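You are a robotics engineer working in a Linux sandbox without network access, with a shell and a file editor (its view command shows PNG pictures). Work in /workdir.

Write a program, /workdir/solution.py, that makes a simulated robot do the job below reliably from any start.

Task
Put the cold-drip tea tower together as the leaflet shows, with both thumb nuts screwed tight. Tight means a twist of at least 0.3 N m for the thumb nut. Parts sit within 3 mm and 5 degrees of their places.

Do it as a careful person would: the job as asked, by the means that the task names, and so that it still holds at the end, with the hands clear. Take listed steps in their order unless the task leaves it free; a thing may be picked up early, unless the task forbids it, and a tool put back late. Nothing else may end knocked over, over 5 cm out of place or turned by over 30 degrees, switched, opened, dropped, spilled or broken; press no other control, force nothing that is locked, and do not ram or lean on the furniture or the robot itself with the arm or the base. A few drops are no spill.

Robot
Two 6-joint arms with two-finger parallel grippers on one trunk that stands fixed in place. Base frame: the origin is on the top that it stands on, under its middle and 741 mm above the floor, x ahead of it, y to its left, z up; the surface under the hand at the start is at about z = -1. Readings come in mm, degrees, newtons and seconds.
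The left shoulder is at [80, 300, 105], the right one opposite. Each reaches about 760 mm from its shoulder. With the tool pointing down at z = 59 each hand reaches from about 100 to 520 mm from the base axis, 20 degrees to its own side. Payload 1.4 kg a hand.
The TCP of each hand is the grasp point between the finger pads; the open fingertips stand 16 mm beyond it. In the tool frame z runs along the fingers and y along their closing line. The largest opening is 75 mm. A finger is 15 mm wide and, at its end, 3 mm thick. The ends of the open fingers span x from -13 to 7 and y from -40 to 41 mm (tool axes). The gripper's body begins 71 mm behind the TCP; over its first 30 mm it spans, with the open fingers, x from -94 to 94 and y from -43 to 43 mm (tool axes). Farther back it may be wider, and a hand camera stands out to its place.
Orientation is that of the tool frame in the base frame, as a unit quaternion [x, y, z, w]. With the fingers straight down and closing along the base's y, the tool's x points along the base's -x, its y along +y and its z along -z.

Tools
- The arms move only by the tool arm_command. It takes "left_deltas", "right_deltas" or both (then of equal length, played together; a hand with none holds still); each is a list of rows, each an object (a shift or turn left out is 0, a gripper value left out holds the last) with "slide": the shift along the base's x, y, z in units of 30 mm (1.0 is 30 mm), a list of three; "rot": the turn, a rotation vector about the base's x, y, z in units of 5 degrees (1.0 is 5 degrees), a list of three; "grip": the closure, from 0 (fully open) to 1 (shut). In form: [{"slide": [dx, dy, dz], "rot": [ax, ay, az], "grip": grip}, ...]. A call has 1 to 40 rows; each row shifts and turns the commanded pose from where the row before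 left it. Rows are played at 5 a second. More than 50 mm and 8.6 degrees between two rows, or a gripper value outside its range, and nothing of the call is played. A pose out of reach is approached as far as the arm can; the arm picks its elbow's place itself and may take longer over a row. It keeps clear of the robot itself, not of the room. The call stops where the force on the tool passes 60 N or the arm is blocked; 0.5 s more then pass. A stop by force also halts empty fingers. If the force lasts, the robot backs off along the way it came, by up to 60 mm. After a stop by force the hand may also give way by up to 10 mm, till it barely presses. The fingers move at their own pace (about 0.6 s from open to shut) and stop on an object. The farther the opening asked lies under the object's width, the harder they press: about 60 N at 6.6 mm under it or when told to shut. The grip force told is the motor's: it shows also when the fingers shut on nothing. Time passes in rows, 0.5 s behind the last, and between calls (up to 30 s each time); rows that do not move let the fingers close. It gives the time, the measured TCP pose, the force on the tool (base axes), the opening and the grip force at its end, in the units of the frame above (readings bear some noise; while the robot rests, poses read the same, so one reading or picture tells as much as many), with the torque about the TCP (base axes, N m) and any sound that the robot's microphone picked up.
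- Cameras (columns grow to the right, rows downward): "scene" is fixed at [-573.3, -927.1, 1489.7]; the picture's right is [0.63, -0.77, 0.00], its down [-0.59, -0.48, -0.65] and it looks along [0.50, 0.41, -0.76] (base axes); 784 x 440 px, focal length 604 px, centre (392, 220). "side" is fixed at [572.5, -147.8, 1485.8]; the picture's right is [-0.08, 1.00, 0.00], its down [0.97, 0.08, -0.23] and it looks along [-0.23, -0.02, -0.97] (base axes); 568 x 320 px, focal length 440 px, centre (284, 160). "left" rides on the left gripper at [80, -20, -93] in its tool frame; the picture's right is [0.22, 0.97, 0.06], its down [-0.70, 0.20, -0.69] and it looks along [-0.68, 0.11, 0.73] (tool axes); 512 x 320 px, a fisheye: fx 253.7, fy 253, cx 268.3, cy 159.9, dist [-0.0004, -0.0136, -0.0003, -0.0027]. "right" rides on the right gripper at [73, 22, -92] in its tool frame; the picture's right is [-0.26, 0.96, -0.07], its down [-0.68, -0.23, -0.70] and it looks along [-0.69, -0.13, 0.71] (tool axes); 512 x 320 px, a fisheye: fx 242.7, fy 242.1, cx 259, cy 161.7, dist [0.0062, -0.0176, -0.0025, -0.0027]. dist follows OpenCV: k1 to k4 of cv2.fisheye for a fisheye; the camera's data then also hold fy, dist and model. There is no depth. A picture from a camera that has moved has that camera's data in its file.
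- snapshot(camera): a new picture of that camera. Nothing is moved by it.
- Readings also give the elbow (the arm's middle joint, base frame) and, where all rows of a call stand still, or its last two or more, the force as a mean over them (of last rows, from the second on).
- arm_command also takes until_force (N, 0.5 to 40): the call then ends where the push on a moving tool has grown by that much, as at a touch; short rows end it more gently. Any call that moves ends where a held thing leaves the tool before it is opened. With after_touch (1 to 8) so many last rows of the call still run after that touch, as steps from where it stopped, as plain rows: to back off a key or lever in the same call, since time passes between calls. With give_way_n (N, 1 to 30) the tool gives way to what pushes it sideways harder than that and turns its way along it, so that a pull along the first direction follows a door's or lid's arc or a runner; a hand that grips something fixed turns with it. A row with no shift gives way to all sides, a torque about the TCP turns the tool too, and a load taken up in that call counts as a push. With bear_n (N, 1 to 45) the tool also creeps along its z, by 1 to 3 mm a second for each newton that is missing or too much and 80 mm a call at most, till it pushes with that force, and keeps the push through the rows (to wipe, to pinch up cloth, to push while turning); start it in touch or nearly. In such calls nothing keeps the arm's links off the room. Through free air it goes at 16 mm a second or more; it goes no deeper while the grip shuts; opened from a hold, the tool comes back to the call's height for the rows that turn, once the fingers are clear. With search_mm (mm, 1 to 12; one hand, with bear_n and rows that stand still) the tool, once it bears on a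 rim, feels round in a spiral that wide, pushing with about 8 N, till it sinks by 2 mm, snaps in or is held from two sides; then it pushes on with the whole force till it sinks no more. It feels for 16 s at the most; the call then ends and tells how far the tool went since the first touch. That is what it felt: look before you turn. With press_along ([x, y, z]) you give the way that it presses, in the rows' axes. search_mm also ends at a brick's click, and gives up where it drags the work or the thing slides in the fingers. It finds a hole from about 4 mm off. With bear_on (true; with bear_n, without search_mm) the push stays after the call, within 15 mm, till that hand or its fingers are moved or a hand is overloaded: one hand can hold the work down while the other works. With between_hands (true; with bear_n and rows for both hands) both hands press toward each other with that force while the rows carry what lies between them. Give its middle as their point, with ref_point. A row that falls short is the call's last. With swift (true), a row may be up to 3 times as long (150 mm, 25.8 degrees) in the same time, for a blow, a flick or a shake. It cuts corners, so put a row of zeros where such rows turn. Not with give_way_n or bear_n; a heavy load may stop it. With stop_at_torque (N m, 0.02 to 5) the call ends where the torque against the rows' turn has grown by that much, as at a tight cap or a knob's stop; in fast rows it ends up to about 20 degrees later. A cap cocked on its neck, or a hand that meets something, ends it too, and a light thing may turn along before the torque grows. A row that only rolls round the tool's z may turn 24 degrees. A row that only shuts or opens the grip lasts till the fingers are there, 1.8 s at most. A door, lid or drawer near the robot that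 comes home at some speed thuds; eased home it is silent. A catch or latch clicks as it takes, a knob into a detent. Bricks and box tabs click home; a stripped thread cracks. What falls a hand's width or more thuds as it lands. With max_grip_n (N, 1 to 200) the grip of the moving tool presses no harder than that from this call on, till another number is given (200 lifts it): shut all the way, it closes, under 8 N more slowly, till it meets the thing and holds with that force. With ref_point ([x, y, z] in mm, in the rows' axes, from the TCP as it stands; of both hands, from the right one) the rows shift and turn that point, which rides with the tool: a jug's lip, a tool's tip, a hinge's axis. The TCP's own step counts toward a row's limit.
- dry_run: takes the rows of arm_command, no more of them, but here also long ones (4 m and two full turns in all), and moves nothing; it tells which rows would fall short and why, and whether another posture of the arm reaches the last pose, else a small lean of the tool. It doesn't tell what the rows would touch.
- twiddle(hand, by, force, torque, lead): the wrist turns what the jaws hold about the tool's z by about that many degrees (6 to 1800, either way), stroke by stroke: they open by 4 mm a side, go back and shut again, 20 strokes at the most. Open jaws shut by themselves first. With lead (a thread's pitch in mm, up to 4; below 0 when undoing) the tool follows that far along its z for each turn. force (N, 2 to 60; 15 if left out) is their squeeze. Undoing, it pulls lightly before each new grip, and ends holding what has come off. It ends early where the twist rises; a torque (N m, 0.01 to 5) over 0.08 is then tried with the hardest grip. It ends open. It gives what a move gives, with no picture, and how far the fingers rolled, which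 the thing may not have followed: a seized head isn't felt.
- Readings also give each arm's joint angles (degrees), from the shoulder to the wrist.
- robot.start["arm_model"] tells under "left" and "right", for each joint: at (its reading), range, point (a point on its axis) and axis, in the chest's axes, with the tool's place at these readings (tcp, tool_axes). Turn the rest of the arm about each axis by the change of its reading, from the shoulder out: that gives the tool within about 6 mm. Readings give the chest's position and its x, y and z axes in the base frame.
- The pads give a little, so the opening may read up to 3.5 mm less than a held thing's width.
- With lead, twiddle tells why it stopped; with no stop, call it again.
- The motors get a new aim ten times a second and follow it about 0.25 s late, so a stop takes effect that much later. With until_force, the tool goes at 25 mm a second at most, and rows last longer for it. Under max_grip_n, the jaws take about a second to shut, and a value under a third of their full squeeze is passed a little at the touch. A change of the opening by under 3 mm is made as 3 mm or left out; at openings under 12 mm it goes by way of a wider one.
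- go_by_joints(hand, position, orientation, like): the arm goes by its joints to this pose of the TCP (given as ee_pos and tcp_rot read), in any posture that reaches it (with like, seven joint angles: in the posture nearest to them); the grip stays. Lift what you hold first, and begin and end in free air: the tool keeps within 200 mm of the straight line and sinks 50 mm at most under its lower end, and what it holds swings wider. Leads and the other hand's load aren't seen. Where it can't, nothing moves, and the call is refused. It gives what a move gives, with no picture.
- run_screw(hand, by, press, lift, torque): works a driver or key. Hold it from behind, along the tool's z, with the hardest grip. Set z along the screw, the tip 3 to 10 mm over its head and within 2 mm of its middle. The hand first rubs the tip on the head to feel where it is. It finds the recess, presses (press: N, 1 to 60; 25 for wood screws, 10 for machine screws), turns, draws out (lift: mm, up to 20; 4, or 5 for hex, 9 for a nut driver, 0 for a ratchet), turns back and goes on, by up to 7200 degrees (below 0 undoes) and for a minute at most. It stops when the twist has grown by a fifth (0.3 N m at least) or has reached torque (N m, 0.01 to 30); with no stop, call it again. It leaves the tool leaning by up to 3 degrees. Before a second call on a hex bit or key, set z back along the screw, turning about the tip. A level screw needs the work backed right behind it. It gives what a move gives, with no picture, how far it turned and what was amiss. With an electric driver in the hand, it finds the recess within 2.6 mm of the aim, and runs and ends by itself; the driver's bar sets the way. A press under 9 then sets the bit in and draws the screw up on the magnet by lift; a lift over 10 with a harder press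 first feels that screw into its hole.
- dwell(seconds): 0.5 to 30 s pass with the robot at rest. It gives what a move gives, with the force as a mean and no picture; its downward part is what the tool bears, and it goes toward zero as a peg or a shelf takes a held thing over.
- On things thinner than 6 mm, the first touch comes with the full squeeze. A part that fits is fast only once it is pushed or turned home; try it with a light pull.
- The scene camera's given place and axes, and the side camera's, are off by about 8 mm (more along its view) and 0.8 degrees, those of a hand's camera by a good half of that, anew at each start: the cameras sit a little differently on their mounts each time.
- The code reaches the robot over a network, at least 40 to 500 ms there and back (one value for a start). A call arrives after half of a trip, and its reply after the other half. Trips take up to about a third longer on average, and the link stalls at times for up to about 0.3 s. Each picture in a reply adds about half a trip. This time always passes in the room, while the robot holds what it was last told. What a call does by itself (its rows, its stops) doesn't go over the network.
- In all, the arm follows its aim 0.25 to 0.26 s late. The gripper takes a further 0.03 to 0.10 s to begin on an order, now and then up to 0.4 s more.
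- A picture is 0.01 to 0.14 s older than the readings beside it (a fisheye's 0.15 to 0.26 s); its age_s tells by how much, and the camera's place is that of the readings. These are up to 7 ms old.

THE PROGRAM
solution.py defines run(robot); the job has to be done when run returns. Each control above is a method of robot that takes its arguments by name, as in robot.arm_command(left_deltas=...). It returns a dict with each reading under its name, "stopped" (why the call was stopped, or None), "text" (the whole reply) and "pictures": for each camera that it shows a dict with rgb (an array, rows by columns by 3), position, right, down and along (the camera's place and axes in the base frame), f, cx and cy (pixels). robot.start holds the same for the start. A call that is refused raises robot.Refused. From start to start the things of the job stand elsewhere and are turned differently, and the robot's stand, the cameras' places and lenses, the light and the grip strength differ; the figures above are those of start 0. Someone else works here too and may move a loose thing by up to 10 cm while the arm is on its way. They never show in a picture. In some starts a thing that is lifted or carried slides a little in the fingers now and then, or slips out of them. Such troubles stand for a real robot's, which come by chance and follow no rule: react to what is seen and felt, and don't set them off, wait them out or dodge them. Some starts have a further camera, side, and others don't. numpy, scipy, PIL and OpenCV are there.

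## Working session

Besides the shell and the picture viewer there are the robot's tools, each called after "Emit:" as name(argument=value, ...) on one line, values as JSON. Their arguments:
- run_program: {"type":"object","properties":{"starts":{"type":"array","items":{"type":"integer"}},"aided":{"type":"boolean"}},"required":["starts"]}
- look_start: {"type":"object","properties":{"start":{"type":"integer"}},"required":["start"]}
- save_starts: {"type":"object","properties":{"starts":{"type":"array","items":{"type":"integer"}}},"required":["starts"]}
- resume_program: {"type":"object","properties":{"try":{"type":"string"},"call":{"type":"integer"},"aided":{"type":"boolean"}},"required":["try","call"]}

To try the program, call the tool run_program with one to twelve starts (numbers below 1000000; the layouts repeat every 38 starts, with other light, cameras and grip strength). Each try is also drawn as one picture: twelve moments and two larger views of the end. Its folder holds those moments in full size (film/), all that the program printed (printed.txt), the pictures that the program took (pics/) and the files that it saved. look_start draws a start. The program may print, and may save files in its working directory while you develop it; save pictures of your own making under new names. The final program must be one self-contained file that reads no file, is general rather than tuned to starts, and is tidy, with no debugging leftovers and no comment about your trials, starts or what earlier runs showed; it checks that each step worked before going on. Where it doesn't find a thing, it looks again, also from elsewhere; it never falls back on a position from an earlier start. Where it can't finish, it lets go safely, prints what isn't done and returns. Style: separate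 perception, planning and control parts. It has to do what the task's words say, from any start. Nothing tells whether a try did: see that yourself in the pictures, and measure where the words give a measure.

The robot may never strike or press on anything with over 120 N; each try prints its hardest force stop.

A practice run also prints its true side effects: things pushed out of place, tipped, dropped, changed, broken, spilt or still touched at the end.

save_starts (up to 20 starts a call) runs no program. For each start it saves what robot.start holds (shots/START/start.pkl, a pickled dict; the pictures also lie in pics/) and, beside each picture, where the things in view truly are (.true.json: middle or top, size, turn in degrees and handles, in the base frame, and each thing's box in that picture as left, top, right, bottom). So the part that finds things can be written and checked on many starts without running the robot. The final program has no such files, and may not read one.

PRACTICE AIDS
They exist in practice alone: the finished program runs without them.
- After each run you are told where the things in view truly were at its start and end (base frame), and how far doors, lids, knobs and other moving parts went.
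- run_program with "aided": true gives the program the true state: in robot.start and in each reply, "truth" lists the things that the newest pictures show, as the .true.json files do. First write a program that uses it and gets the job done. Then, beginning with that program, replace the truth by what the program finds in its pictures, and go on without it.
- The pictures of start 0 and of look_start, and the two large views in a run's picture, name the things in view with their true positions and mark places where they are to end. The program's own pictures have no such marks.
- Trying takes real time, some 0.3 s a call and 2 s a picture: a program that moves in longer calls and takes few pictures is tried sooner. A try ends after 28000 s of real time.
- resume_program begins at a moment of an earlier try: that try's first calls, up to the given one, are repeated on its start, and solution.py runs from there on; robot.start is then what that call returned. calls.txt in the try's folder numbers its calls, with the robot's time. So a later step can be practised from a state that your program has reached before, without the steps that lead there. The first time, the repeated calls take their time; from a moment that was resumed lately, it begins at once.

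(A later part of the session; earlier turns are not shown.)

```bash
cd /workdir && cat src/m_paths.py src/n_plans.py
```

```text
# =============================================================================
# Planning: obstacles and paths
# =============================================================================

class Workspace:
    """What one arm has to keep clear of: table, room, parts, trunk, other arm and itself."""

    # For fingertips, fingers, palm with camera, arm, and the hand against its own arm.
    NEEDED = np.array([0.5, 1.5, 3.0, 12.0, 10.0])
    WELCOME = np.array([4.0, 6.0, 10.0, 20.0, 15.0])
    FAR = 70.0

    def __init__(self, belief, terrain, hand, joints):
        self.belief, self.terrain, self.hand = belief, terrain, hand
        self.frames = {part: belief.frame(part, joints) for part in belief.parts if part.carrier != hand}
        links = belief.links(other_hand(hand), joints[other_hand(hand)])
        other = np.r_[arm_body(links), moved(links[-1], ROUGH_HAND_BODY)]
        self.spheres = np.r_[TRUNK_BODY, other + [0, 0, 0, 12]]

    def changed(self, part, frame):
        """This workspace with a part elsewhere, or without it."""
        other = copy.copy(self)
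        other.frames = {key: at for key, at in {**self.frames, part: frame}.items() if at is not None}
        return other

    def room(self, spheres):
        """The distance from each sphere to the nearest obstacle."""
        points, scale = spheres[..., :3].reshape(-1, 3), self.belief.scale
        best = np.minimum(points[:, 2] - self.belief.level, self.terrain.distance(points))
        for part, frame in self.frames.items():
            local = (points - frame[:3, 3]) @ frame[:3, :3] / scale
            near = (norm(local[:, :2]) < part.shape.radius + self.FAR) & (local[:, 2] < part.shape.height + self.FAR)
            if near.any():
                best[near] = np.minimum(best[near], scale * part.shape.distance(local[near]))
        best = np.minimum(best, sphere_distance(points, self.spheres))
        return best.reshape(spheres.shape[:-1]) - spheres[..., 3]

    def margins(self, q, gap):
        """For a stack of postures, the room of each piece of the arm beyond what it needs."""
        links, mount = self.belief.links(self.hand, q), self.belief.mount(self.hand)
        spheres = hand_body(gap, mount)
        hand, arm = moved(links[-1], spheres), arm_body(links)
        room = self.room(np.concatenate([hand, arm[:, 2:]], 1))
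        group = np.full(room.shape[1], 3)
        group[:len(spheres)] = np.digitize(-spheres[:, 2], [0, 70])
        rough = hand[:, spheres[:, 3] > 9]
        rough = np.concatenate([rough, hand[:, [0, len(FINGER_BODY)]]], 1)
        own = (sphere_distance(rough[..., :3], arm[:, :13]) - rough[..., 3]).min(1)
        return np.stack([room[:, group == i].min(1) for i in range(4)] + [own], 1) - self.NEEDED

    def strain(self, tools, gap, where=True):
        """How awkward it is to have the tool at these poses; infinite where it cannot be."""
        q, room = self.belief.joints_for(self.hand, tools)
        reached = np.flatnonzero((room > 0.5 * DEG) & where)
        cost = np.full(room.size, np.inf)
        for some in np.array_split(reached, len(reached) // 300 + 1) if len(reached) else []:
            margins = self.margins(q.reshape(-1, 6)[some], gap)
            tight = np.exp(-margins.clip(0) / self.WELCOME).sum(1) + np.exp(-room.ravel()[some] / (5 * DEG))
            cost[some] = np.where(margins.min(1) > 0, tight, np.inf)
        return cost.reshape(room.shape)

    def path(self, start, goal, gap, load=None):
        """A clear joint path; load holds the spheres of a carried part in the tool frame."""
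        model = self.belief.models[self.hand]

        def clearance(q):
            room = (self.margins(q, gap) + [0, 0, 0, 0, 20]).min(1)
            if load is not None:
                links = self.belief.links(self.hand, q)
                carried = moved(links[-1], load)
                own = sphere_distance(carried[..., :3], arm_body(links)[:, :13]) - carried[..., 3]
                room = np.minimum(room, np.minimum(self.room(carried), own).min(1))
            back, spare = model.solve(model.tool(q))
            return np.where(np.abs(back - q).max(1) < 1e-3, np.minimum(room, 22 + 1500 * spare), -99)

        return PathFinder(clearance, start, goal, 22, np.random.default_rng(0)).find()


def sphere_distance(points, spheres):
    """The distance from each point to the nearest of some spheres."""
    centres = spheres[..., :3]
    square = (norm(points)[..., None] ** 2 - 2 * points @ centres.swapaxes(-1, -2)
              + norm(centres)[..., None, :] ** 2)
    return (np.sqrt(np.abs(square)) - spheres[..., None, :, 3]).min(-1)


JOINT_LEVER = np.array([500.0, 500, 400, 260, 200, 130])


def joint_distance(a, b):
    """About how far the hand travels between two postures."""
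    return norm((a - b) * JOINT_LEVER)


class PathFinder:
    """Finds a joint path by growing trees from both ends, then shortens it."""

    def __init__(self, clearance, start, goal, margin, rng):
        self.clearance, self.margin, self.rng = clearance, margin, rng
        self.ends = np.array([start, goal])
        self.end_room = clearance(self.ends) - 1.5

    def free(self, a, b):
        """The clear stretch from a towards b; less room is asked near the path's ends."""
        line = np.linspace(a, b, 2 + int(joint_distance(a, b) / 12))
        away = joint_distance(line[:, None], self.ends)
        needed = np.minimum(self.margin, (self.end_room + 0.1 * np.maximum(away - 15, 0)).min(1))
        blocked = np.flatnonzero(self.clearance(line) < needed)
        return (True, b) if not len(blocked) else (False, line[max(blocked[0] - 2, 0)])

    def grow(self, tree, target):
        nodes = np.array([node for node, _ in tree])
        nearest = int(np.argmin(joint_distance(nodes, target)))
        reached, end = self.free(nodes[nearest], target)
        if not reached and joint_distance(end, nodes[nearest]) < 10:
            return None
        tree.append((end, nearest))
        return reached

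    def find(self, tries=600):
        if self.free(*self.ends)[0]:
            return list(self.ends)
        trees = [[(end, -1)] for end in self.ends]
        for attempt in range(tries):
            near, far = trees[attempt % 2], trees[1 - attempt % 2]
            centre = near[self.rng.integers(len(near))][0]
            spread = self.rng.choice([40, 100, 220]) / JOINT_LEVER
            target = np.clip(self.rng.normal(centre, spread), Kinematics.LOW, Kinematics.HIGH)
            if self.grow(near, target) is not None and self.grow(far, near[-1][0]):
                return self.shorten(self.branch(trees[0])[::-1] + self.branch(trees[1])[1:])
        return None

    @staticmethod
    def branch(tree):
        path, index = [], len(tree) - 1
        while index >= 0:
            node, index = tree[index]
            path.append(node)
        return path

    def shorten(self, path):
        for _ in range(40):
            if len(path) < 3:
                break
            i, j = np.sort(self.rng.choice(len(path) - 1, 2, replace=False))
            s, t = np.clip(self.rng.uniform(-0.3, 1.3, 2), 0, 1)
            a, b = path[i] + s * (path[i + 1] - path[i]), path[j] + t * (path[j + 1] - path[j])
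            if self.free(a, b)[0]:
                path = path[:i + 1] + [a] * int(s > 0) + [b] * int(t < 1) + path[j + 1:]
        return path


# =============================================================================
# Planning: the leaflet's steps, grasps and transfers
# =============================================================================

# Where a part's foot ends in the base's frame (x, z), the height at which it meets
# its guide, and how well it has to be lined up there.
Step = collections.namedtuple("Step", "name kind x z entry tolerance")
LOWER_DECK = POST_TOP + SHELF_THICKNESS
UPPER_DECK = LOWER_DECK + SLEEVE_LENGTH + SHELF_THICKNESS
STEPS = [
    Step("carafe", "carafe", 0, RECESS_FLOOR, SLAB_TOP, 0.8),
    Step("lower shelf", "shelf", 0, POST_TOP, ROD_TOP, 0.7),
    Step("short beaker", "short beaker", 0, LOWER_DECK - BEAKER_FOOT, LOWER_DECK, 0.8),
    Step("leaf press", "press", 0, LOWER_DECK + 3, LOWER_DECK + 51, 1.0),
    Step("first sleeve", "sleeve", -ROD_X, LOWER_DECK, ROD_TOP, 0.6),
    Step("second sleeve", "sleeve", ROD_X, LOWER_DECK, ROD_TOP, 0.6),
    Step("upper shelf", "shelf", 0, UPPER_DECK - SHELF_THICKNESS, ROD_TOP, 0.7),
    Step("first thumb nut", "nut", -ROD_X, ROD_TOP - 4, ROD_TOP, 0.6),
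    Step("second thumb nut", "nut", ROD_X, ROD_TOP - 4, ROD_TOP, 0.6),
    Step("tall beaker", "tall beaker", 0, UPPER_DECK - BEAKER_FOOT, UPPER_DECK, 0.8),
    Step("lid", "lid", 0, UPPER_DECK + 71, UPPER_DECK + 79, 0.8)]

# A part's width between the pads, the heights on it that the fingertips may come down to,
# and the squeeze.
Handle = collections.namedtuple("Handle", "width heights squeeze")
HANDLES = {"carafe": Handle(39, (70,), 30), "shelf": Handle(20, (2,), 200),
           "short beaker": Handle(50, (30, 40), 30), "tall beaker": Handle(58, (36, 50, 64), 30),
           "press": Handle(14, (50,), 200), "lid": Handle(17, (17.5,), 200),
           "sleeve": Handle(18, (24, 38), 200), "nut": Handle(28, (2.5,), 200)}
STAND_OFF, LIFT, HOVER = 55.0, 36.0, 10.0
TILTS = np.arange(-55, 76, 5) * DEG

Transfer = collections.namedtuple("Transfer", "hand grasp release goal cost")


def opening(kind, scale, spare):
    return min(HANDLES[kind].width * scale + (0.7 if kind == "shelf" else 1) * spare, 75)


def hold(point, heading, tilt):
    """The tool pose with the pads over a point and the fingertips at its height."""
    rotation = tool_rotation(heading, tilt)
    tips = (FINGER_OUTLINE[1:5] @ rotation[2]).min()
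    return pose(np.subtract(point, np.r_[(rotation @ PAD)[:2], tips]), rotation)


def holds(kind, scale):
    """Tool poses in a part's frame, a cost for each, and the spins that leave the part the same."""
    if kind == "shelf":
        angles = np.array([45, 55, 65, 75, 90, 105, 115, 125, 135]) * DEG
        spots = [((26.8 * scale * np.cos(a), 26.8 * scale * np.sin(a), 2), a + side)
                 for a in angles for side in (-np.pi / 2, np.pi / 2)]
        spins = np.array([0, np.pi])
    else:
        spots = [((0, 0, height * scale), 0) for height in HANDLES[kind].heights]
        spins = np.arange(0, 360, 7.5) * DEG
    tools = np.array([hold(point, heading, tilt) for point, heading in spots for tilt in TILTS])
    cost = np.tile(0.4 * (TILTS < 0) + 0.3 * (TILTS - 25 * DEG) ** 2, len(spots))
    return tools, cost, upright((0, 0, 0), spins)


def backed(tools, distance):
    return shifted(tools, -distance * tools[..., :3, 2])


def worst_strain(stages, where=True):
    """The greatest strain over stages of (workspace, tool poses, opening)."""
    cost = np.where(where, np.zeros(stages[0][1].shape[:-2]), np.inf)
    for space, tools, gap in stages:
        cost = np.maximum(cost, space.strain(tools, gap, np.isfinite(cost)))
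    return cost


def ways_out(tools):
    """Shifts by which open fingers may leave a part: up, along themselves, or level."""
    along = tools[..., :3, 2]
    return [32 * EZ + 0 * along, -45 * along, -40 * unit(along * [1, 1, 0]) + 6 * EZ]


def pick_strain(space, part, tools, where=True):
    scale = space.belief.scale
    stages = [(space, backed(tools, d), opening(part.kind, scale, 20)) for d in (0, 20, STAND_OFF)]
    stages.append((space.changed(part, None), shifted(tools, LIFT * EZ), opening(part.kind, scale, 0)))
    return worst_strain(stages, where)


def place_strain(space, part, goal, drop, tools, where=True):
    scale = space.belief.scale
    before, after = space.changed(part, None), space.changed(part, goal)
    heights = np.linspace(drop + HOVER, 0, 2 + int(drop / 30))[:-1]
    stages = [(before, shifted(tools, z * EZ), opening(part.kind, scale, 0)) for z in heights]
    gap = opening(part.kind, scale, 14)
    cost = worst_strain(stages + [(after, tools, gap)], where)
    leave = [worst_strain([(after, shifted(tools, share * way), gap) for share in (1, 0.4)], np.isfinite(cost))
             for way in ways_out(tools)]
    return np.maximum(cost, np.min(leave, 0))


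def plan_transfer(space, part, goal, drop):
    """The best way for one hand to take a part to a goal that it comes down to from above."""
    tools, liking, spins = holds(part.kind, space.belief.scale)
    grasps, releases = (frame @ spins @ tools[:, None] for frame in (space.frames[part], goal))
    reached = (space.belief.joints_for(space.hand, grasps)[1] > 0).any(1, keepdims=True)
    place = place_strain(space, part, goal, drop, releases, reached)
    pick = pick_strain(space, part, grasps, np.isfinite(place).any(1, keepdims=True))
    cost = liking + pick.min(1) + place.min(1)
    i = cost.argmin()
    j, k = pick[i].argmin(), place[i].argmin()
    return Transfer(space.hand, grasps[i, j], releases[i, k], goal @ spins[k], cost[i])


def tool_for(part, local, goal, rotation):
    """The tool pose, turned about as given, that brings a held part to a goal."""
    if part.kind == "shelf":
        return goal @ inverse(local)
    axis = np.cross(rotation @ local[:3, 2], goal[:3, 2])
    rotation = turn(unit(axis) * np.arcsin(min(norm(axis), 1))) @ rotation
    return pose(goal[:3, 3] - rotation @ local[:3, 3], rotation)


def parked(hand):
    return np.array([25 if hand == "left" else -25, -35, 75, 60, 0, 0]) * DEG
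```

```bash
cd /workdir && cat src/s_control.py src/t_job.py dev/aid.py dev/h3.py dev/e3.py dev/lib.py dev/mont.py dev/common.py dev/p1.py dev/t1.py
```

```text
# =============================================================================
# Control: moving the arms and taking pictures
# =============================================================================

class Blocked(Trouble):
    """An arm met something on its way."""


class Arm:
    """Moves one arm to true poses, making up for the lag of its soft joints."""

    LAG = np.array([0.2, 0.08, 0.03, 0.17, 0.25, 0.2]) * DEG
    MOST_ROWS = 40

    def __init__(self, robot, belief, hand):
        self.robot, self.belief, self.hand, self.model = robot, belief, hand, belief.models[hand]
        self.reply, self.command = robot.start, self.model.rest
        self.read_joints, self.slack, self.lag = self.model.rest_joints, 0.0, np.zeros(6)

    @property
    def joints(self):
        return self.read_joints + self.slack * np.eye(6)[0]

    @property
    def tool(self):
        return self.belief.tool(self.hand, self.joints)

    @property
    def gap(self):
        return self.reply[self.hand + "_finger_gap"]

    def note(self, tool, passed=()):
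        """Takes in a pose as read; the first joint, which bears no weight, trails within its play."""
        q = self.model.solve(tool)[0]
        for change in np.diff([self.read_joints[0], *passed, q[0]]):
            self.slack = np.clip(self.slack - change, -ArmModel.PLAY[0], ArmModel.PLAY[0])
        self.belief.arm_moved(self.hand, joint_distance(q, self.read_joints))
        self.read_joints = q

    def send(self, rows, passed=(), **options):
        """Plays rows and tells whether all of them ran."""
        self.reply = self.robot.arm_command(**{self.hand + "_deltas": rows}, **options)
        self.note(read_pose(self.reply, self.hand), passed)
        if self.reply["stopped"] or "out of reach" in self.reply["text"]:
            self.command, self.lag = read_pose(self.reply, self.hand), np.zeros(6)
            return False
        return True

    def play(self, joints, **options):
        """Passes through postures, one a row, and tells whether it got to the last."""
        bias = self.model.solve(self.command)[0] - self.joints - self.lag
        bias, before, aims = np.clip(bias, -1.5 * DEG, 1.5 * DEG), self.joints, []
        for q in joints:
            self.lag = np.clip(self.lag + 0.7 * (q - before), -self.LAG, self.LAG)
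            bias, before = bias * np.exp(-joint_distance(q, before) / 60), q
            aims.append(q + self.lag + bias)
        for first in range(0, len(aims), self.MOST_ROWS):
            rows = []
            for aim in self.model.tool(aims[first:first + self.MOST_ROWS]):
                step, self.command = step_between(self.command, aim), aim
                rows.append({"slide": (step[:3] / 30).tolist(), "rot": (step[3:] / (5 * DEG)).tolist()})
            if not self.send(rows, joints[first:first + self.MOST_ROWS - 1, 0], **options):
                return False
        return True

    def follow(self, path, pace):
        """Goes along a joint path, easing in and out at its corners."""
        joints = []
        for a, b in zip(path, path[1:]):
            for count in itertools.count(1 + int(joint_distance(a, b) / pace / 1.5)):
                time_share = np.linspace(0, 1, count + 1)
                line = a + np.outer(time_share - 0.08 * np.sin(2 * np.pi * time_share), b - a)
                tools = self.model.tool(line)
                steps = np.array([step_between(*pair) for pair in zip(tools, tools[1:])])
                if norm(steps[:, :3]).max() < pace and norm(steps[:, 3:]).max() < 7.5 * DEG:
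                    break
            joints += list(line[1:])
        if not self.play(np.array(joints)):
            raise Blocked(f"the {self.hand} arm was stopped on its way: {self.reply['stopped']}")

    def glide(self, goal, pace=5.0, **options):
        """Moves the tool in a straight line and tells whether it got there."""
        start = self.tool
        step = step_between(start, goal)
        count = 1 + int(max(norm(step[:3]), 100 * norm(step[3:])) / pace)
        return self.trace(nudged(start, np.outer(np.arange(1, count + 1) / count, step)), **options)

    def trace(self, tools, **options):
        joints, room = self.belief.joints_for(self.hand, tools)
        if room.min() < -2 * DEG:
            raise Trouble(f"a move is out of the {self.hand} arm's reach")
        return self.play(joints, **options)

    def settle(self, goal, tolerance, point=PAD, tries=4):
        """Corrects the pose until a point of the tool reads within a tolerance of its goal."""
        for _ in range(tries):
            if norm(apply(self.tool, point) - apply(goal, point)) < tolerance:
                break
            self.glide(nudged(self.tool, 0.75 * step_between(self.tool, goal)))

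    def open_to(self, gap):
        self.send([{"grip": float(np.clip(1 - gap / 75, 0, 1))}])

    def shut(self, squeeze):
        self.send([{"grip": 1.0}], max_grip_n=squeeze)


class Rig:
    """Both arms and their cameras, with all that is known about the scene."""

    SETTLING_TIME = 0.4

    def __init__(self, robot):
        self.robot, self.belief = robot, Belief(robot.start)
        self.tracker, self.terrain = Tracker(self.belief), None
        self.arms = {hand: Arm(robot, self.belief, hand) for hand in HANDS}
        self.finger_looks = dict.fromkeys(HANDS, 4)

    @property
    def joints(self):
        return {hand: arm.joints for hand, arm in self.arms.items()}

    def frame(self, part):
        return self.belief.frame(part, self.joints)

    def workspace(self, hand):
        return Workspace(self.belief, self.terrain, hand, self.joints)

    def go(self, hand, goal):
        """Takes an arm, with what it holds, to a posture."""
        arm, load = self.arms[hand], None
        if joint_distance(arm.joints, goal) < 12:
            return
        for part in self.belief.parts:
            if part.carrier == hand:
                load = moved(self.belief.local(part), part.shape.body * self.belief.scale)
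        path = self.workspace(hand).path(arm.joints, goal, arm.gap, load)
        if path is None:
            raise Trouble(f"no clear way for the {hand} arm")
        arm.follow(path, 45 if load is None else 32)

    def reach(self, hand, tool):
        q, room = self.belief.joints_for(hand, tool)
        if room < -1 * DEG:
            raise Trouble(f"a pose is out of the {hand} arm's reach")
        self.go(hand, q)

    def look(self, hand, unsure=()):
        """Takes a picture and brings the belief up to date with it."""
        time.sleep(self.SETTLING_TIME)
        arm, shot = self.arms[hand], self.robot.snapshot(camera=hand)["pictures"][hand]
        arm.note(camera_pose(shot) @ inverse(arm.model.bracket))
        view = View(hand, shot, self.joints, {name: each.gap for name, each in self.arms.items()})
        if self.finger_looks[hand]:
            self.tracker.fit(view, [FINGERS])
            self.finger_looks[hand] -= int(view.match(FINGERS).seen)
        self.tracker.update(view, unsure)
        return view


# =============================================================================
# The job
# =============================================================================

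GRASPED = np.array([0.8, 0.5, 0.8, 0.7 * DEG, 2 * DEG, 0.7 * DEG])
CREPT = np.array([0.2, 0.05, 0.2, 0.1 * DEG, 0.4 * DEG, 0.1 * DEG])
SEATED = np.array([0.8, 0.8, 1.5, 1 * DEG, 1 * DEG, 0.5 * DEG])


class Job:
    def __init__(self, rig):
        self.rig, self.belief = rig, rig.belief

    @property
    def base(self):
        return self.belief.of_kind("base")[0]

    def seat(self, step):
        return self.rig.frame(self.base) @ pose(np.array([step.x, 0, step.z]) * self.belief.scale)

    def choose(self, step):
        parts = [part for part in self.belief.of_kind(step.kind) if part.carrier == TABLE]
        joints = {hand: parked(hand) for hand in HANDS}
        plans = [(plan_transfer(Workspace(self.belief, self.rig.terrain, hand, joints), part, self.seat(step),
                                (step.entry - step.z) * self.belief.scale), part)
                 for hand in HANDS for part in parts]
        plan, part = min(plans, key=lambda entry: entry[0].cost)
        if not np.isfinite(plan.cost):
            raise Trouble("no plan")
        return plan, part

    def pick(self, part, plan):
        rig, belief, hand = self.rig, self.belief, plan.hand
        arm, held = rig.arms[hand], inverse(rig.frame(part)) @ plan.grasp
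        rig.go(other_hand(hand), parked(other_hand(hand)))
        arm.open_to(opening(part.kind, belief.scale, 20))
        rig.reach(hand, backed(plan.grasp, STAND_OFF))
        for distance in (25, 0):
            belief.loosen(part, on_table(1, 0.5 * DEG))
            if not rig.look(hand, [part]).match(part).seen:
                raise Trouble(f"the {part.kind} is not where it was")
            arm.glide(backed(rig.frame(part) @ held, distance), until_force=20)
        rig.look(hand)
        arm.settle(rig.frame(part) @ held, 0.8)
        arm.shut(HANDLES[part.kind].squeeze)
        frame = rig.frame(part)
        across = arm.tool[:3, 1]
        frame = shifted(frame, across * ((arm.tool - frame @ held)[:3, 3] @ across))
        belief.put(part, hand, frame, np.zeros(6), rig.joints)
        belief.loosen(part, GRASPED * (3 if part.kind == "shelf" else 1), PAD)
        arm.glide(shifted(arm.tool, LIFT * EZ))
        rig.look(hand)

    def place(self, part, plan, step):
        rig, belief, hand = self.rig, self.belief, plan.hand
        arm, spin = rig.arms[hand], upright((0, 0, 0), np.pi * (plan.goal[:3, 0] @ self.seat(step)[:3, 0] < 0))
        drop = (step.entry - step.z) * belief.scale

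        def tool_at(height):
            return tool_for(part, belief.local(part), shifted(self.seat(step) @ spin, height * EZ), plan.release[:3, :3])

        def misfit():
            points = np.outer([-ROD_X, ROD_X] if part.kind == "shelf" else [0], EX) * belief.scale
            return apply(inverse(self.seat(step) @ spin) @ rig.frame(part), points) - points

        rig.reach(hand, tool_at(drop + HOVER))
        for attempt in range(6):
            belief.loosen(part, CREPT, PAD)
            rig.look(hand)
            if attempt and norm(misfit()[:, :2]).max() < step.tolerance:
                break
            arm.glide(tool_at(drop + 3), 2)
            arm.settle(tool_at(drop + 3), step.tolerance, belief.local(part)[:3, 3])
        for height in [h for h in np.arange(drop - 8, 3, -40)] + [-1]:
            arm.glide(tool_at(height), 2 if height > drop - 20 else 4, until_force=20)
            belief.loosen(part, CREPT, PAD)
            rig.look(hand)
        arm.open_to(opening(part.kind, belief.scale, 14))
        belief.put(part, self.base, self.seat(step) @ spin, SEATED)
        belief.loosen(self.base, on_table(0.3, 0.2 * DEG))
        self.leave(hand)
        rig.look(hand, [part])

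    def leave(self, hand):
        arm, space = self.rig.arms[hand], self.rig.workspace(hand)
        tools = np.array([[shifted(arm.tool, share * way) for share in (0.4, 1)] for way in ways_out(arm.tool)])
        q, room = self.belief.joints_for(hand, tools)
        margins = space.margins(q.reshape(-1, 6), arm.gap).min(1).reshape(room.shape)
        arm.glide(tools[np.argmax(np.minimum(margins, 15).sum(1) - 100 * (room.min(1) < 0)), 1])
KIND={'marble tower base':'base','glass carafe':'carafe','walnut shelf':'shelf','short glass beaker':'short beaker','tall glass beaker':'tall beaker','leaf press':'press','walnut lid':'lid','brass sleeve':'sleeve','thumb nut':'nut','peg board':'board'}
def tscale(T):
    a=b=0
    for t in T:
        if t['name']=='marble tower base': a+=sum(t['size']);b+=568
        if t['name']=='walnut shelf': a+=sum(t['size']);b+=270
    return a/b
def tlevel(T,s): return np.mean([t['centre'][2]-SHAPES[KIND[t['name']]].height*s/2 for t in T if t['name'] in KIND and 'sleeve' not in t['name']])
def tobjs(T,s):
    z=tlevel(T,s)
    return [(KIND[t['name']],upright((*t['centre'][:2],z+10*s*('sleeve' in t['name'])),(t['yaw']+90*('peg' in t['name']))*DEG)) for t in T if t['name'] in KIND]
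def overlay(view,belief,sc=2,label=''):
    im=cv2.resize(np.clip(255*(view.picture.rgb[...,::-1]/255.)**.7,0,255).astype(np.uint8),None,fx=sc,fy=sc,interpolation=cv2.INTER_CUBIC)
    E={**(view.edges(belief,belief.parts) if belief.parts else {}),**view.edges(belief,[FINGERS])}
    for th,t in traces_of(view,belief,E).items():
        m=view.match(th); u=np.round((t.pixels[view.lens.shows(t.pixels)]+.5)*sc-.5).astype(int); col=(255,0,255) if m.seen else (0,0,255) if th!=FINGERS else (255,255,0); im[u[:,1],u[:,0]]=col
        if m.length and len(u): cv2.putText(im,'%d'%(100*m.share),(int(u[:,0].max())+2,int(u[:,1].mean())),0,.4,(0,255,255))
    cv2.putText(im,label,(4,im.shape[0]-8),0,.6,(0,255,255))
    return im
class TruthTerrain:
    def __init__(s,T): s.b=[(inverse(upright(t['centre'],t['yaw']*DEG)),np.array(t['size'])/2) for t in T if t['name'] not in KIND]+[(pose((-900,0,0)),np.array([100,2000,2000]))]
    def distance(s,p):
        best=np.full(len(p),999.)
        for B,h in s.b:
            o=np.abs(apply(B,p))-h; best=np.minimum(best,corner_distance(corner_distance(o[:,0],o[:,1]),o[:,2]))
        return best


import pickle,os,traceback
np.set_printoptions(precision=1,suppress=True,linewidth=200,floatmode='fixed')
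NOTES=[]
def say(*a): NOTES.append(' '.join(str(x) for x in a))
class Spy:
    def __init__(s,r): s.r=r; s.start=r.start; s.Refused=r.Refused; s.log=[('start',{},r.start)]; s.last=r.start; s.truth=r.start.get('truth',[])
    def __getattr__(s,name):
        def f(**k):
            o=getattr(s.r,name)(**k); s.log.append((name,k,o)); s.truth=o.get('truth',s.truth)
            if 'time' in o: s.last=o
            if o.get('stopped') or 'out of reach' in o['text'] or 'sound' in o['text'] or 'heard' in o['text']: say('  !!',len(s.log)-1,name,o.get('stopped'),[l for l in o['text'].split('\n') if not l.startswith(('left','right','chest','time'))])
            return o
        return f
def tcmp(rig,part):
    F=rig.frame(part); c=apply(F,(0,0,part.shape.height*rig.belief.scale/2)); T=[t for t in rig.robot.truth if KIND.get(t['name'])==part.kind]
    if not T: return ''
    t=min(T,key=lambda t:norm(np.array(t['centre'])-c)); return 'err%s%s'%(c-t['centre'],' tilt%s'%t['tilt'] if t.get('tilt') else '')
_look=Rig.look
def look(s,hand,*a,**k):
    v=_look(s,hand,*a,**k); n=len(s.robot.log)-1; b=s.belief; os.makedirs('ov',exist_ok=True)
    cv2.imwrite('ov/%04d.jpg'%n,overlay(v,b,label='%d %s'%(n,hand)),[1,92])
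    txt=''; B=b.of_kind('base')
    for p in b.parts:
        if p.carrier in HANDS or (a and p in a[0]):
            R=inverse(s.frame(B[0]))@s.frame(p) if B else pose(); m=v.match(p)
            txt+=' | %s %d%%/%d in base %s lean %.1f %s'%(p.kind,100*m.share,m.length,R[:3,3]/b.scale,lean_of(R)/DEG,tcmp(s,p))
    if B and v.match(B[0]).length: txt+=' | base %d%% %s'%(100*v.match(B[0]).share,tcmp(s,B[0]))
    say('  look',n,hand[0],'t%.0f gap%.1f'%(s.robot.last['time'],s.arms[hand].gap),np.array(s.arms[hand].reply[hand+'_wrist_force']),txt)
    return v
Rig.look=look
_send=Arm.send
def send(s,*a,**k):
    c=s.command; r=_send(s,*a,**k); s.reply['cmd']=c; s.reply['lag']=s.lag; return r
Arm.send=send
def checkpoint(rig,tag):
    r=rig.robot; b=rig.belief
    d=dict(n=len(r.log)-1,state=b.state,cov=b.covariance,models={h:m.__dict__ for h,m in b.models.items()},parts=[(p.kind,p.carrier if isinstance(p.carrier,str) else b.parts.index(p.carrier),p.local) for p in b.parts],
           arms={h:{k:getattr(a,k) for k in('command','read_joints','slack','lag')} for h,a in rig.arms.items()},terrain=rig.terrain.__dict__,tclass=type(rig.terrain).__name__)
    pickle.dump(d,open('ck_%s.pkl'%tag,'wb')); say('CHECKPOINT',tag,d['n'])
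def restore(rig,d):
    b=rig.belief
    for k,c,l in d['parts']: b.add(k,pose(),np.zeros(6))
    for p,(k,c,l) in zip(b.parts,d['parts']): p.carrier=c if isinstance(c,str) else b.parts[c]; p.local=l
    b.state,b.covariance=d['state'],d['cov']; rig.finger_looks=dict.fromkeys(HANDS,0)
    for h in HANDS: b.models[h].__dict__.update(d['models'][h]); rig.arms[h].__dict__.update(d['arms'][h])
    c=globals()[d['tclass']]; rig.terrain=c.__new__(c); rig.terrain.__dict__.update(d['terrain'])
def aided_start(rig):
    b=rig.belief; T=rig.robot.truth; s=tscale(T); rig.terrain=TruthTerrain(T); rng=np.random.default_rng(0)
    for k,F in tobjs(T,s): b.add(k,shifted(F,(0,0,b.level-tlevel(T,s))),on_table(3,2*DEG))
    for h in HANDS: rig.tracker.fit(View(h,rig.robot.start['pictures'][h],rig.joints,dict(left=75,right=75)),[FINGERS]); rig.go(h,parked(h))
    for h in HANDS:
        sp=rig.workspace(h); Q=rng.uniform(np.array([-100,-50,30,-85,-70,-112])*DEG,np.array([100,112,160,85,70,112])*DEG,(30000,6)); Tl=b.tool(h,Q); C=Tl@b.mount(h)
        v=apply(inverse(C),(330,100 if h=='left' else -100,0)); m=(unit(v)@unit([0,-.27,1])>.95)&(C[:,2,3]>280)&(norm(v)<450)
        c=sp.strain(Tl[m],75); 
        for t in Tl[m][np.argsort(c)[:40:10]]: rig.reach(h,t); rig.look(h)
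        rig.go(h,parked(h))
def refresh(rig):
    b=rig.belief; T=rig.robot.truth
    for t in T:
        if t['name'] in KIND and t['centre'][2]<60:
            ps=b.of_kind(KIND[t['name']]); d=[norm(rig.frame(p)[:2,3]-t['centre'][:2]) for p in ps]
            if min(d)>8:
                p=max([p for p in ps if p.carrier==TABLE],key=lambda p:min(norm(rig.frame(p)[:2,3]-u['centre'][:2]) for u in T if u['name']==t['name'])); say('moved',p.kind,d)
                b.put(p,TABLE,upright((*t['centre'][:2],rig.frame(p)[2,3]),t['yaw']*DEG),on_table(2,DEG))
def run(robot):
    spy=Spy(robot); t0=time.time()
    try: main(spy)
    except Exception: say(traceback.format_exc()); print(traceback.format_exc()[-600:])
    finally:
        pickle.dump(spy.log,open('log.pkl','wb')); say('real',time.time()-t0); open('notes.txt','w').write('\n'.join(NOTES)+'\n')
def main(robot):
    rig=Rig(robot); aided_start(rig); job=Job(rig)
    for i,step in enumerate(STEPS):
        checkpoint(rig,str(i))
        for k in range(3):
            refresh(rig); plan,part=job.choose(step); say(step.name,plan.hand,'tilt %.0f cost %.1f'%(-np.arcsin(plan.grasp[2,0])/DEG,plan.cost))
            try: job.pick(part,plan); break
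            except Trouble as e: say(e)
        job.place(part,plan,step)
    for h in HANDS: rig.go(h,parked(h))
import os; os.environ['OPENBLAS_NUM_THREADS']='1'
import glob as _g
for _f in sorted(_g.glob('/workdir/src/*.py'))+['/workdir/dev/aid.py']: exec(compile(open(_f).read(),_f,'exec'))
import pickle,json,glob,os,sys,time
from common import load,truth
from cam import camT,proj,projc
from mont import mont
np.set_printoptions(precision=2,suppress=True,linewidth=200)
rpose=read_pose
import sys,cv2,numpy as np
def mont(ims,cols,scale=1,out='/workdir/tmp/a.png',labels=None):
    h,w=ims[0].shape[:2]; W,H=int(w*scale),int(h*scale)
    t=[cv2.resize(im,(W,H),interpolation=cv2.INTER_CUBIC) for im in ims]
    if labels:
        for im,l in zip(t,labels): cv2.putText(im,str(l),(4,16),0,0.5,(0,255,255),1)
    while len(t)%cols: t.append(np.zeros_like(t[0]))
    cv2.imwrite(out,np.vstack([np.hstack(t[i:i+cols]) for i in range(0,len(t),cols)]))
if __name__=='__main__':
    mont([cv2.imread(f) for f in sys.argv[3:]],int(sys.argv[1]),float(sys.argv[2]),labels=[f.split('/')[-1] for f in sys.argv[3:]])
import pickle, json, glob, os, numpy as np
def load(s):
    return pickle.load(open(f'/workdir/shots/{s}/start.pkl','rb'))
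def truth(s):
    out=[]
    for f in sorted(glob.glob(f'/workdir/shots/{s}/pics/*.true.json')):
        for t in json.load(open(f))['things']:
            if not any(o['name']==t['name'] and o.get('centre')==t.get('centre') for o in out): out.append(t)
    return out
from lib import *
for st in map(int,sys.argv[1:]):
    s0=load(st); T=truth(st); b=Belief(s0); s=tscale(T); b.state[60]=s; b.state[61]=tlevel(T,s)
    for k,F in tobjs(T,s): b.add(k,F,on_table(1))
    ter=TruthTerrain(T); J={h:parked(h) for h in HANDS}; base=b.of_kind('base')[0]; line='%2d'%st; t=time.time()
    for step in STEPS:
        ps=[p for p in b.of_kind(step.kind) if p.carrier==TABLE]
        if not ps: line+=' | ?'; continue
        goal=b.frame(base)@pose(np.array([step.x,0,step.z])*s)
        pl=[(plan_transfer(Workspace(b,ter,h,J),p,goal,(step.entry-step.z)*s),p) for h in HANDS for p in ps]; P,p=min(pl,key=lambda e:e[0].cost)
        line+=' | %s '%step.kind[:3]+('%s%3.0f %.1f'%(P.hand[0],-np.arcsin(P.grasp[2,0])/DEG,P.cost) if np.isfinite(P.cost) else '--------')
        b.put(p,base,goal,np.zeros(6))
    print(line,'%.0fs'%(time.time()-t),flush=True)
from lib import *
BA=pickle.load(open('../tmp/ba.pkl','rb'))
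for run in sys.argv[1:]:
    L=pickle.load(open(f'../runs/{run}/log.pkl','rb')); s0=L[0][2]; b=Belief(s0); s=tscale(s0['truth']); tr=Tracker(b); ref={v['i']:v['C'] for v in BA[run]}
    for k,F in tobjs(s0['truth'],s): b.add(k,shifted(F,(0,0,b.level-tlevel(s0['truth'],s))),on_table(3,2*DEG))
    last=s0; n={h:0 for h in HANDS}; ims=[]
    for i,(name,kw,o) in enumerate(L):
        if 'left_ee_pos' in o: last=o
        for h in HANDS:
          if h in o.get('pictures',{}):
            J={a:b.models[a].solve(read_pose(last,a))[0] for a in HANDS}; J[h]=b.models[h].solve(camera_pose(o['pictures'][h])@inverse(b.models[h].bracket))[0]
            t=time.time(); v=View(h,o['pictures'][h],J,{a:last[a+'_finger_gap'] for a in HANDS}); b.arm_moved(h,300)
            if n[h]<3: tr.fit(v,[FINGERS])
            n[h]+=1; C0=v.camera(b)
            if i: tr.update(v)
            d=step_between(v.camera(b),ref[i]) if i in ref else np.zeros(6); d0=step_between(C0,v.camera(b))
            if n[h]<6 or n[h]%5==0: print(i,h[0],'%.2fs s%.3f/%.3f z%.1f/%.1f'%(time.time()-t,b.scale,s,b.level,tlevel(s0['truth'],s)),'upd %.1f %.2f'%(norm(d0[:3]),norm(d0[3:])/DEG),'err',d[:3].round(1),'%.2f'%(norm(d[3:])/DEG),' '.join('%s%d'%(getattr(k,'kind','F')[:3],100*m.share) for k,m in v.matches.items()))
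```

```bash
cd /workdir && ls runs; ls runs/009_start1 runs/009_start1/ov | head -80; cat runs/009_start1/notes.txt | head -120; du -sh runs shots; df -h /workdir | tail -1
```

```text
002_start1
004_start0
005_start4
006_start0
006_start6
006_start9
007_start10
007_start21
007_start5
008_start10
008_start5
009_start1
009_start15
runs/009_start1:
calls.txt
ck_0.pkl
ck_1.pkl
ck_2.pkl
ck_3.pkl
ck_4.pkl
ck_5.pkl
ck_6.pkl
film
film.png
log.pkl
notes.txt
ov
pics
printed.txt
solution.py

runs/009_start1/ov:
0004.jpg
0006.jpg
0008.jpg
0011.jpg
0014.jpg
0016.jpg
0020.jpg
0022.jpg
0024.jpg
0027.jpg
0029.jpg
0034.jpg
0037.jpg
0039.jpg
0042.jpg
0046.jpg
0048.jpg
0050.jpg
0053.jpg
0055.jpg
0061.jpg
0067.jpg
0069.jpg
0071.jpg
0073.jpg
0075.jpg
0078.jpg
0082.jpg
0084.jpg
0086.jpg
0092.jpg
0094.jpg
0099.jpg
0101.jpg
0103.jpg
0105.jpg
0108.jpg
0111.jpg
0113.jpg
0115.jpg
0118.jpg
0120.jpg
0125.jpg
0127.jpg
0129.jpg
0132.jpg
0136.jpg
0138.jpg
0140.jpg
0145.jpg
0147.jpg
0153.jpg
0159.jpg
0164.jpg
0169.jpg
0171.jpg
0173.jpg
0175.jpg
0177.jpg
0180.jpg
0183.jpg
  look 4 l t14 gap75.1 [1.9 0.1 2.9]  | base 92% err[-0.5  0.3  0.1]
  look 6 l t17 gap75.1 [-2.6  3.6 -5.3]  | base 92% err[-0.3  0.2 -0.7]
  look 8 l t25 gap75.1 [ 1.9  2.0 -0.9]  | base 90% err[-0.5  0.1 -0.1]
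  look 11 r t39 gap75.1 [2.2 1.1 2.9]  | base 94% err[-0.5  0.3 -1.1]
  look 14 r t51 gap75.1 [ 3.2 -3.0 -2.0]  | base 91% err[-0.3  0.4 -1.0]
  look 16 r t54 gap75.1 [-0.5 -2.8 -3.2]  | base 81% err[-0.2  0.4 -0.7]
CHECKPOINT 0 17
carafe right tilt 40 cost 1.4
  look 20 r t68 gap59.1 [ 0.0 -2.2  3.0]  | carafe 71%/181 in base [ 199.3 -127.6   -0.0] lean 0.0 err[ 0.3 -0.9  0.0] | base 92% err[-0.3  0.4 -0.3]
  look 22 r t71 gap59.1 [-1.6  0.2  1.0]  | carafe 71%/203 in base [ 199.5 -127.6   -0.0] lean 0.0 err[ 0.5 -1.2 -0.1] | base 99% err[-0.4  0.4 -0.4]
  look 24 r t74 gap59.1 [0.4 1.1 2.0] 
  look 27 r t78 gap41.3 [ 0.5  0.3 -4.2]  | carafe 53%/193 in base [ 197.9 -128.4   32.5] lean 0.4 err[ 0.4 -0.6 -0.3] tilt1
  look 29 r t87 gap41.3 [ 0.3 -0.1  0.8]  | carafe 29%/191 in base [-0.3 -1.3 30.7] lean 0.5 err[ 0.0  0.5 -0.1] tilt2 | base 82% err[-0.4  0.3 -0.3]
  look 34 r t91 gap41.3 [-2.8 -2.8 -3.5]  | carafe 50%/191 in base [-0.5 -1.5 24.1] lean 1.3 err[ 0.3 -0.2 -0.7] tilt1 | base 82% err[-0.4  0.3 -0.3]
  look 37 r t94 gap41.3 [2.9 3.4 1.1]  | carafe 39%/192 in base [-0.4  0.5 25.2] lean 0.1 err[-0.6 -0.1 -0.6] | base 86% err[-0.4  0.3 -0.3]
  look 39 r t97 gap41.3 [ 0.9 -0.8 -0.3]  | carafe 49%/155 in base [-1.0 -0.4 16.6] lean 0.2 err[-0.4 -0.7 -0.2] | base 90% err[-0.4  0.3 -0.3]
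  look 42 r t101 gap53.2 [-0.7  1.2 -2.5]  | carafe 83%/163 in base [-0.6  0.0 15.9] lean 0.3 err[ 1.2 -0.5  0.0] | base 86% err[-0.5  0.1 -0.2]
CHECKPOINT 1 42
lower shelf left tilt 30 cost 2.1
  look 46 l t112 gap33.8 [0.4 0.5 2.1]  | shelf 97%/723 in base [-119.8  196.5    0.0] lean 0.0 err[ 0.2 -0.0 -0.4] | base 85% err[-0.4  0.2 -0.2]
  look 48 l t115 gap33.8 [-1.3 -0.1  1.5]  | shelf 93%/747 in base [-119.6  196.5    0.1] lean 0.0 err[ 0.4 -0.1 -0.4] | base 94% err[-0.4  0.2 -0.2]
  look 50 l t118 gap33.8 [ 0.2 -0.6  2.9]  | base 94% err[-0.4  0.3 -0.2]
  look 53 l t122 gap21.1 [ 0.7 -0.4 -3.0]  | shelf 93%/691 in base [-121.4  197.6   34.0] lean 0.2 err[-0.8 -0.3 -0.0] | base 92% err[-0.4  0.3 -0.2]
  look 55 l t130 gap21.1 [ 2.5 -3.1  2.4]  | shelf 95%/682 in base [ -0.4  -1.3 247.4] lean 0.4 err[-0.2  0.2  0.5] tilt1 | base 91% err[-0.3  0.3 -0.2]
  look 61 l t135 gap21.1 [-3.6  3.9 -5.2]  | shelf 96%/684 in base [  0.4  -1.0 240.2] lean 0.1 err[ 0.7 -0.7  0.2] | base 93% err[-0.3  0.3 -0.2]
  look 67 l t140 gap21.1 [ 1.2 -1.4  1.8]  | shelf 96%/685 in base [ -0.3  -0.4 241.1] lean 0.1 err[0.2 0.1 0.2] | base 93% err[-0.3  0.3 -0.2]
  look 69 l t143 gap21.1 [ 3.9 -5.7  3.9]  | shelf 97%/685 in base [ -0.9   0.2 228.4] lean 0.6 err[-0.0 -0.2  0.5] tilt1 | base 95% err[-0.3  0.3 -0.1]
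  look 71 l t146 gap21.1 [ 2.9 -5.4  3.7]  | shelf 95%/629 in base [ -0.7   0.0 188.8] lean 0.1 err[ 0.0 -0.4  0.5] | base 90% err[-0.2  0.3 -0.1]
  look 73 l t150 gap21.1 [ 3.3 -5.0  1.9]  | shelf 96%/619 in base [ -0.8   0.1 150.2] lean 0.3 err[ 0.0 -0.3  0.5] tilt1 | base 87% err[-0.3  0.3 -0.1]
  look 75 l t153 gap21.1 [-0.2  0.9 -0.2]  | shelf 89%/610 in base [ -0.8  -0.3 118.1] lean 0.3 err[-0.1  0.3  0.0] | base 85% err[-0.3  0.3 -0.1]
  look 78 l t157 gap30.0 [-3.3  4.6 -3.6]  | shelf 91%/611 in base [ -0.7  -0.2 118.1] lean 0.2 err[0.0 0.4 0.0] | base 90% err[-0.3  0.3 -0.1]
CHECKPOINT 2 78
short beaker right tilt 45 cost 1.1
  look 82 r t169 gap70.2 [-1.7 -1.3  2.3]  | short beaker 80%/448 in base [216.6   8.0  -0.1] lean 0.0 err[ 0.8  0.2 -0.1] | base 88% err[-0.3  0.3 -0.2]
  look 84 r t172 gap70.2 [-2.5 -1.8  0.6]  | short beaker 57%/494 in base [216.5   7.8  -0.1] lean 0.0 err[ 0.6  0.1 -0.1] | base 92% err[-0.3  0.3 -0.3]
  look 86 r t175 gap70.2 [-2.8 -2.3  1.1]  | base 86% err[-0.3  0.3 -0.3]
  look 92 r t183 gap49.7 [-0.7  1.1 -3.2]  | short beaker 59%/497 in base [214.2   4.8  30.9] lean 1.1 err[ 0.0 -0.6  0.1] tilt1 | base 99% err[-0.3  0.3 -0.3]
  look 94 r t189 gap49.7 [1.8 2.9 2.4]  | short beaker 42%/499 in base [ -0.6  -2.7 138.3] lean 0.8 err[-0.7 -0.7  0.6] tilt1 | base 86% err[-0.4  0.1 -0.2]
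  look 99 r t194 gap49.7 [ 1.0  0.2 -3.3]  | short beaker 43%/499 in base [  0.8   0.3 132.1] lean 0.1 err[-0.5 -0.9  0.4] | base 88% err[-0.4  0.2 -0.2]
  look 101 r t196 gap49.7 [ 0.9 -0.8 -3.2]  | short beaker 44%/499 in base [  0.0   0.4 133.4] lean 0.3 err[-0.3 -0.7  0.6] | base 86% err[-0.4  0.1 -0.3]
  look 103 r t198 gap49.7 [ 1.3 -0.8  1.0]  | short beaker 41%/422 in base [ -1.3  -0.7 122.8] lean 0.1 err[-0.9  0.0  0.9] | base 89% err[-0.4  0.2 -0.3]
  look 105 r t201 gap49.7 [1.1 0.5 3.9]  | short beaker 37%/336 in base [  0.5   0.9 114.3] lean 0.3 err[-0.7 -0.3  0.3] | base 91% err[-0.4  0.1 -0.3]
  look 108 r t206 gap64.8 [0.3 2.2 0.9]  | short beaker 54%/310 in base [  0.4   1.2 114.1] lean 1.3 err[-0.1  0.8  0.1] | base 87% err[-0.3  0.2 -0.3]
CHECKPOINT 3 108
leaf press right tilt 45 cost 0.9
  look 111 r t211 gap33.8 [0.7 0.4 1.1]  | press 92%/368 in base [ 125.5 -215.6    0.1] lean 0.0 err[ 0.4 -0.4 -0.1] | base 84% err[-0.5  0.2 -0.2]
  look 113 r t214 gap33.8 [-0.6 -2.7  2.4]  | press 88%/431 in base [ 125.4 -215.7    0.1] lean 0.0 err[ 0.2 -0.5 -0.0] | base 88% err[-0.5  0.2 -0.2]
  look 115 r t216 gap33.8 [-1.4 -1.8  2.2]  | base 91% err[-0.5  0.1 -0.2]
  look 118 r t221 gap12.7 [-0.1 -0.5 -4.0]  | press 89%/404 in base [ 124.8 -215.0   35.9] lean 0.3 err[-0.1 -0.7  0.1] | base 89% err[-0.6  0.1 -0.2]
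  look 120 r t229 gap12.7 [-0.3  0.1  1.9]  | press 87%/405 in base [  2.4   0.5 190.8] lean 0.4 err[-0.4 -0.4  0.6] | base 79% err[-0.6  0.1 -0.2]
  look 125 r t234 gap12.7 [1.3 2.3 2.3]  | press 89%/405 in base [ -0.7   0.4 183.3] lean 0.1 err[-0.0 -0.4 -0.0] | base 81% err[-0.6  0.1 -0.2]
  look 127 r t236 gap12.7 [1.1 2.8 3.0]  | press 74%/404 in base [  0.9   0.0 173.5] lean 0.1 err[ 0.3 -0.3  0.1] | base 78% err[-0.5  0.1 -0.2]
  look 129 r t240 gap12.7 [0.6 1.7 7.1]  | press 73%/402 in base [  1.7   1.9 133.9] lean 0.7 err[-0.5  0.0  0.2] tilt1 | base 69% err[-0.5  0.1 -0.2]
  look 132 r t244 gap27.8 [-1.5  0.8 -2.0]  | press 76%/391 in base [  1.3   1.2 134.1] lean 0.1 err[-0.7 -1.3  0.4] | base 71% err[-0.4  0.0 -0.2]
CHECKPOINT 4 132
first sleeve left tilt 45 cost 1.3
  look 136 l t256 gap38.1 [0.2 1.4 1.0]  | sleeve 92%/284 in base [-102.3  365.5    9.5] lean 0.1 err[-0.2  0.4  0.1]
  look 138 l t259 gap38.1 [-1.4 -1.4  1.9]  | sleeve 92%/271 in base [-102.3  365.5    9.5] lean 0.1 err[-0.2  0.4  0.1]
  look 140 l t261 gap38.1 [-1.3 -1.0  3.0] 
  look 145 l t267 gap16.5 [ 0.1  0.0 -4.1]  | sleeve 93%/167 in base [-103.8  363.7   43.8] lean 1.2 err[-0.6 -0.3  0.7]
  look 147 l t274 gap16.5 [ 0.8  0.8 -2.4]  | sleeve 90%/167 in base [-77.8   0.3 245.1] lean 0.5 err[-0.2 -0.8  0.6] | base 90% err[-0.4  0.1 -0.1]
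  look 153 l t280 gap16.5 [ 0.6 -1.6  2.3]  | sleeve 90%/167 in base [-74.5  -0.8 240.5] lean 0.1 err[ 0.2 -0.6  1.0] | base 88% err[-0.3  0.2 -0.1]
  look 159 l t285 gap16.5 [-1.7  2.5 -4.8]  | sleeve 86%/167 in base [-74.7  -0.9 240.4] lean 0.2 err[ 0.1 -0.8  0.8] | base 92% err[-0.3  0.3 -0.1]
  look 164 l t289 gap16.5 [ 0.0 -0.9  0.6]  | sleeve 93%/167 in base [-75.6  -0.8 240.9] lean 0.1 err[ 0.1 -0.2  0.3] | base 91% err[-0.3  0.3 -0.1]
  look 169 l t293 gap16.5 [-1.0  2.5 -4.4]  | sleeve 87%/167 in base [-74.9  -0.3 240.5] lean 0.1 err[ 0.0 -0.0  0.9] | base 91% err[-0.3  0.3 -0.1]
  look 171 l t296 gap16.5 [ 2.0 -3.6  2.8]  | sleeve 82%/167 in base [-75.8   0.4 229.0] lean 0.3 err[-0.4 -0.0  0.3] | base 96% err[-0.3  0.4 -0.1]
  look 173 l t299 gap16.5 [ 2.9 -5.6  4.3]  | sleeve 84%/167 in base [-75.6   0.4 190.3] lean 0.2 err[-0.5 -0.1  0.2] | base 94% err[-0.3  0.4 -0.2]
  look 175 l t303 gap16.5 [ 2.5 -3.8  2.3]  | sleeve 85%/167 in base [-75.7   0.4 150.3] lean 0.4 err[-0.6 -0.0  0.9] | base 84% err[-0.3  0.5 -0.1]
  look 177 l t306 gap16.5 [-0.1 -0.6  3.4]  | sleeve 84%/134 in base [-75.1  -0.3 130.2] lean 0.2 err[-0.3  0.4  0.6] | base 84% err[-0.2  0.5 -0.1]
  look 180 l t310 gap32.4 [ 1.2 -2.4  1.8]  | sleeve 85%/263 in base [-75.2  -0.1 130.1] lean 0.3 err[-0.1  0.8  0.4] | base 85% err[-0.2  0.4 -0.1]
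CHECKPOINT 5 180
second sleeve left tilt 45 cost 1.3
  look 183 l t318 gap38.3 [ 2.9 -2.7  2.5]  | sleeve 89%/285 in base [-54.2 398.1   9.8] lean 0.0 err[0.1 0.2 0.2]
  look 185 l t320 gap38.3 [ 4.1 -1.5  1.2]  | sleeve 91%/271 in base [-54.1 398.0   9.8] lean 0.0 err[ 0.1 -0.0  0.2]
  look 187 l t323 gap38.3 [ 0.2 -0.9  3.0] 
  look 190 l t327 gap17.3 [ 0.2  0.3 -3.9]  | sleeve 94%/167 in base [-57.1 397.5  43.8] lean 0.4 err[-0.6 -0.3  0.6] tilt1
  look 192 l t334 gap17.3 [-0.6  0.5 -1.3]  | sleeve 78%/167 in base [ 72.9   2.0 245.8] lean 0.8 err[0.4 0.3 0.2] tilt1 | base 96% err[-0.2  0.4 -0.1]
  look 198 l t340 gap17.3 [-0.3  0.5  0.0]  | sleeve 78%/167 in base [ 73.9  -0.4 240.1] lean 0.4 err[0.4 0.2 0.5] tilt1 | base 97% err[-0.2  0.4 -0.1]
  look 204 l t345 gap17.3 [ 4.4 -4.2  3.4]  | sleeve 83%/167 in base [ 74.3   0.1 240.9] lean 0.2 err[-0.1  0.4  0.3] | base 97% err[-0.2  0.4 -0.1]
  look 210 l t350 gap17.3 [ 5.2 -5.5  4.8]  | sleeve 78%/167 in base [ 74.8  -0.2 238.3] lean 0.2 err[0.2 1.0 0.7] | base 97% err[-0.2  0.4 -0.1]
  look 212 l t352 gap17.3 [ 5.4 -6.1  5.8]  | sleeve 88%/167 in base [ 73.8   0.4 228.9] lean 0.4 err[-0.4  0.8  1.2] tilt1 | base 99% err[-0.1  0.4 -0.1]
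  look 214 l t356 gap17.3 [ 3.1 -5.4  3.6]  | sleeve 86%/167 in base [ 73.9   0.4 190.2] lean 0.5 err[-0.2  0.8  1.2] tilt1 | base 99% err[-0.1  0.4 -0.1]
  look 216 l t359 gap17.3 [ 4.6 -6.9  2.4]  | sleeve 88%/167 in base [ 74.3  -0.1 148.8] lean 0.5 err[-0.0  0.4  0.5] tilt1 | base 70% err[-0.2  0.6 -0.0]
  look 218 l t362 gap17.3 [-0.2  1.2 -1.6]  | sleeve 65%/134 in base [ 74.4   0.3 130.1] lean 0.1 err[-0.0  0.0  0.6] | base 77% err[-0.2  0.6 -0.0]
  look 221 l t366 gap32.4 [ 0.0 -0.5 -3.4]  | sleeve 88%/256 in base [ 74.9   0.1 129.7] lean 0.1 err[ 0.4 -0.4  0.2] | base 78% err[-0.1  0.5  0.0]
CHECKPOINT 6 221
upper shelf left tilt 30 cost 2.1
  look 224 l t374 gap35.4 [-0.7  0.2  1.6]  | shelf 97%/770 in base [  1.6 280.3  -0.2] lean 0.0 err[-0.3  0.2 -0.1]
  look 226 l t376 gap35.4 [-1.3  0.0  1.5]  | shelf 96%/791 in base [  1.6 280.3  -0.3] lean 0.0 err[-0.2  0.2 -0.1]
  look 228 l t379 gap35.4 [-0.5 -0.8  2.7] 
  look 233 l t385 gap20.8 [ 1.3 -0.7 -2.8]  | shelf 87%/700 in base [ -1.2 283.1  34.5] lean 0.5 err[ 0.1 -0.2 -0.0]
Traceback (most recent call last):
  File "solution.py", line 1637, in run
    try: main(spy)
         ~~~~^^^^^
  File "solution.py", line 1649, in main
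    job.place(part,plan,step)
    ~~~~~~~~~^^^^^^^^^^^^^^^^
  File "solution.py", line 1519, in place
    rig.reach(hand, tool_at(drop + HOVER))
    ~~~~~~~~~^^^^^^^^^^^^^^^^^^^^^^^^^^^^^
  File "solution.py", line 1438, in reach
    raise Trouble(f"a pose is out of the {hand} arm's reach")
<run_path>.Trouble: a pose is out of the left arm's reach

real 415.3525025844574
390M	runs
140M	shots
/dev/vda        252G  2.3G   79G   3% /
```

```bash
cd /workdir && python dev/mont.py 2 0.9 runs/009_start1/ov/0022.jpg runs/009_start1/ov/0029.jpg runs/009_start1/ov/0084.jpg runs/009_start1/ov/0099.jpg
```

```text
(no output)
```

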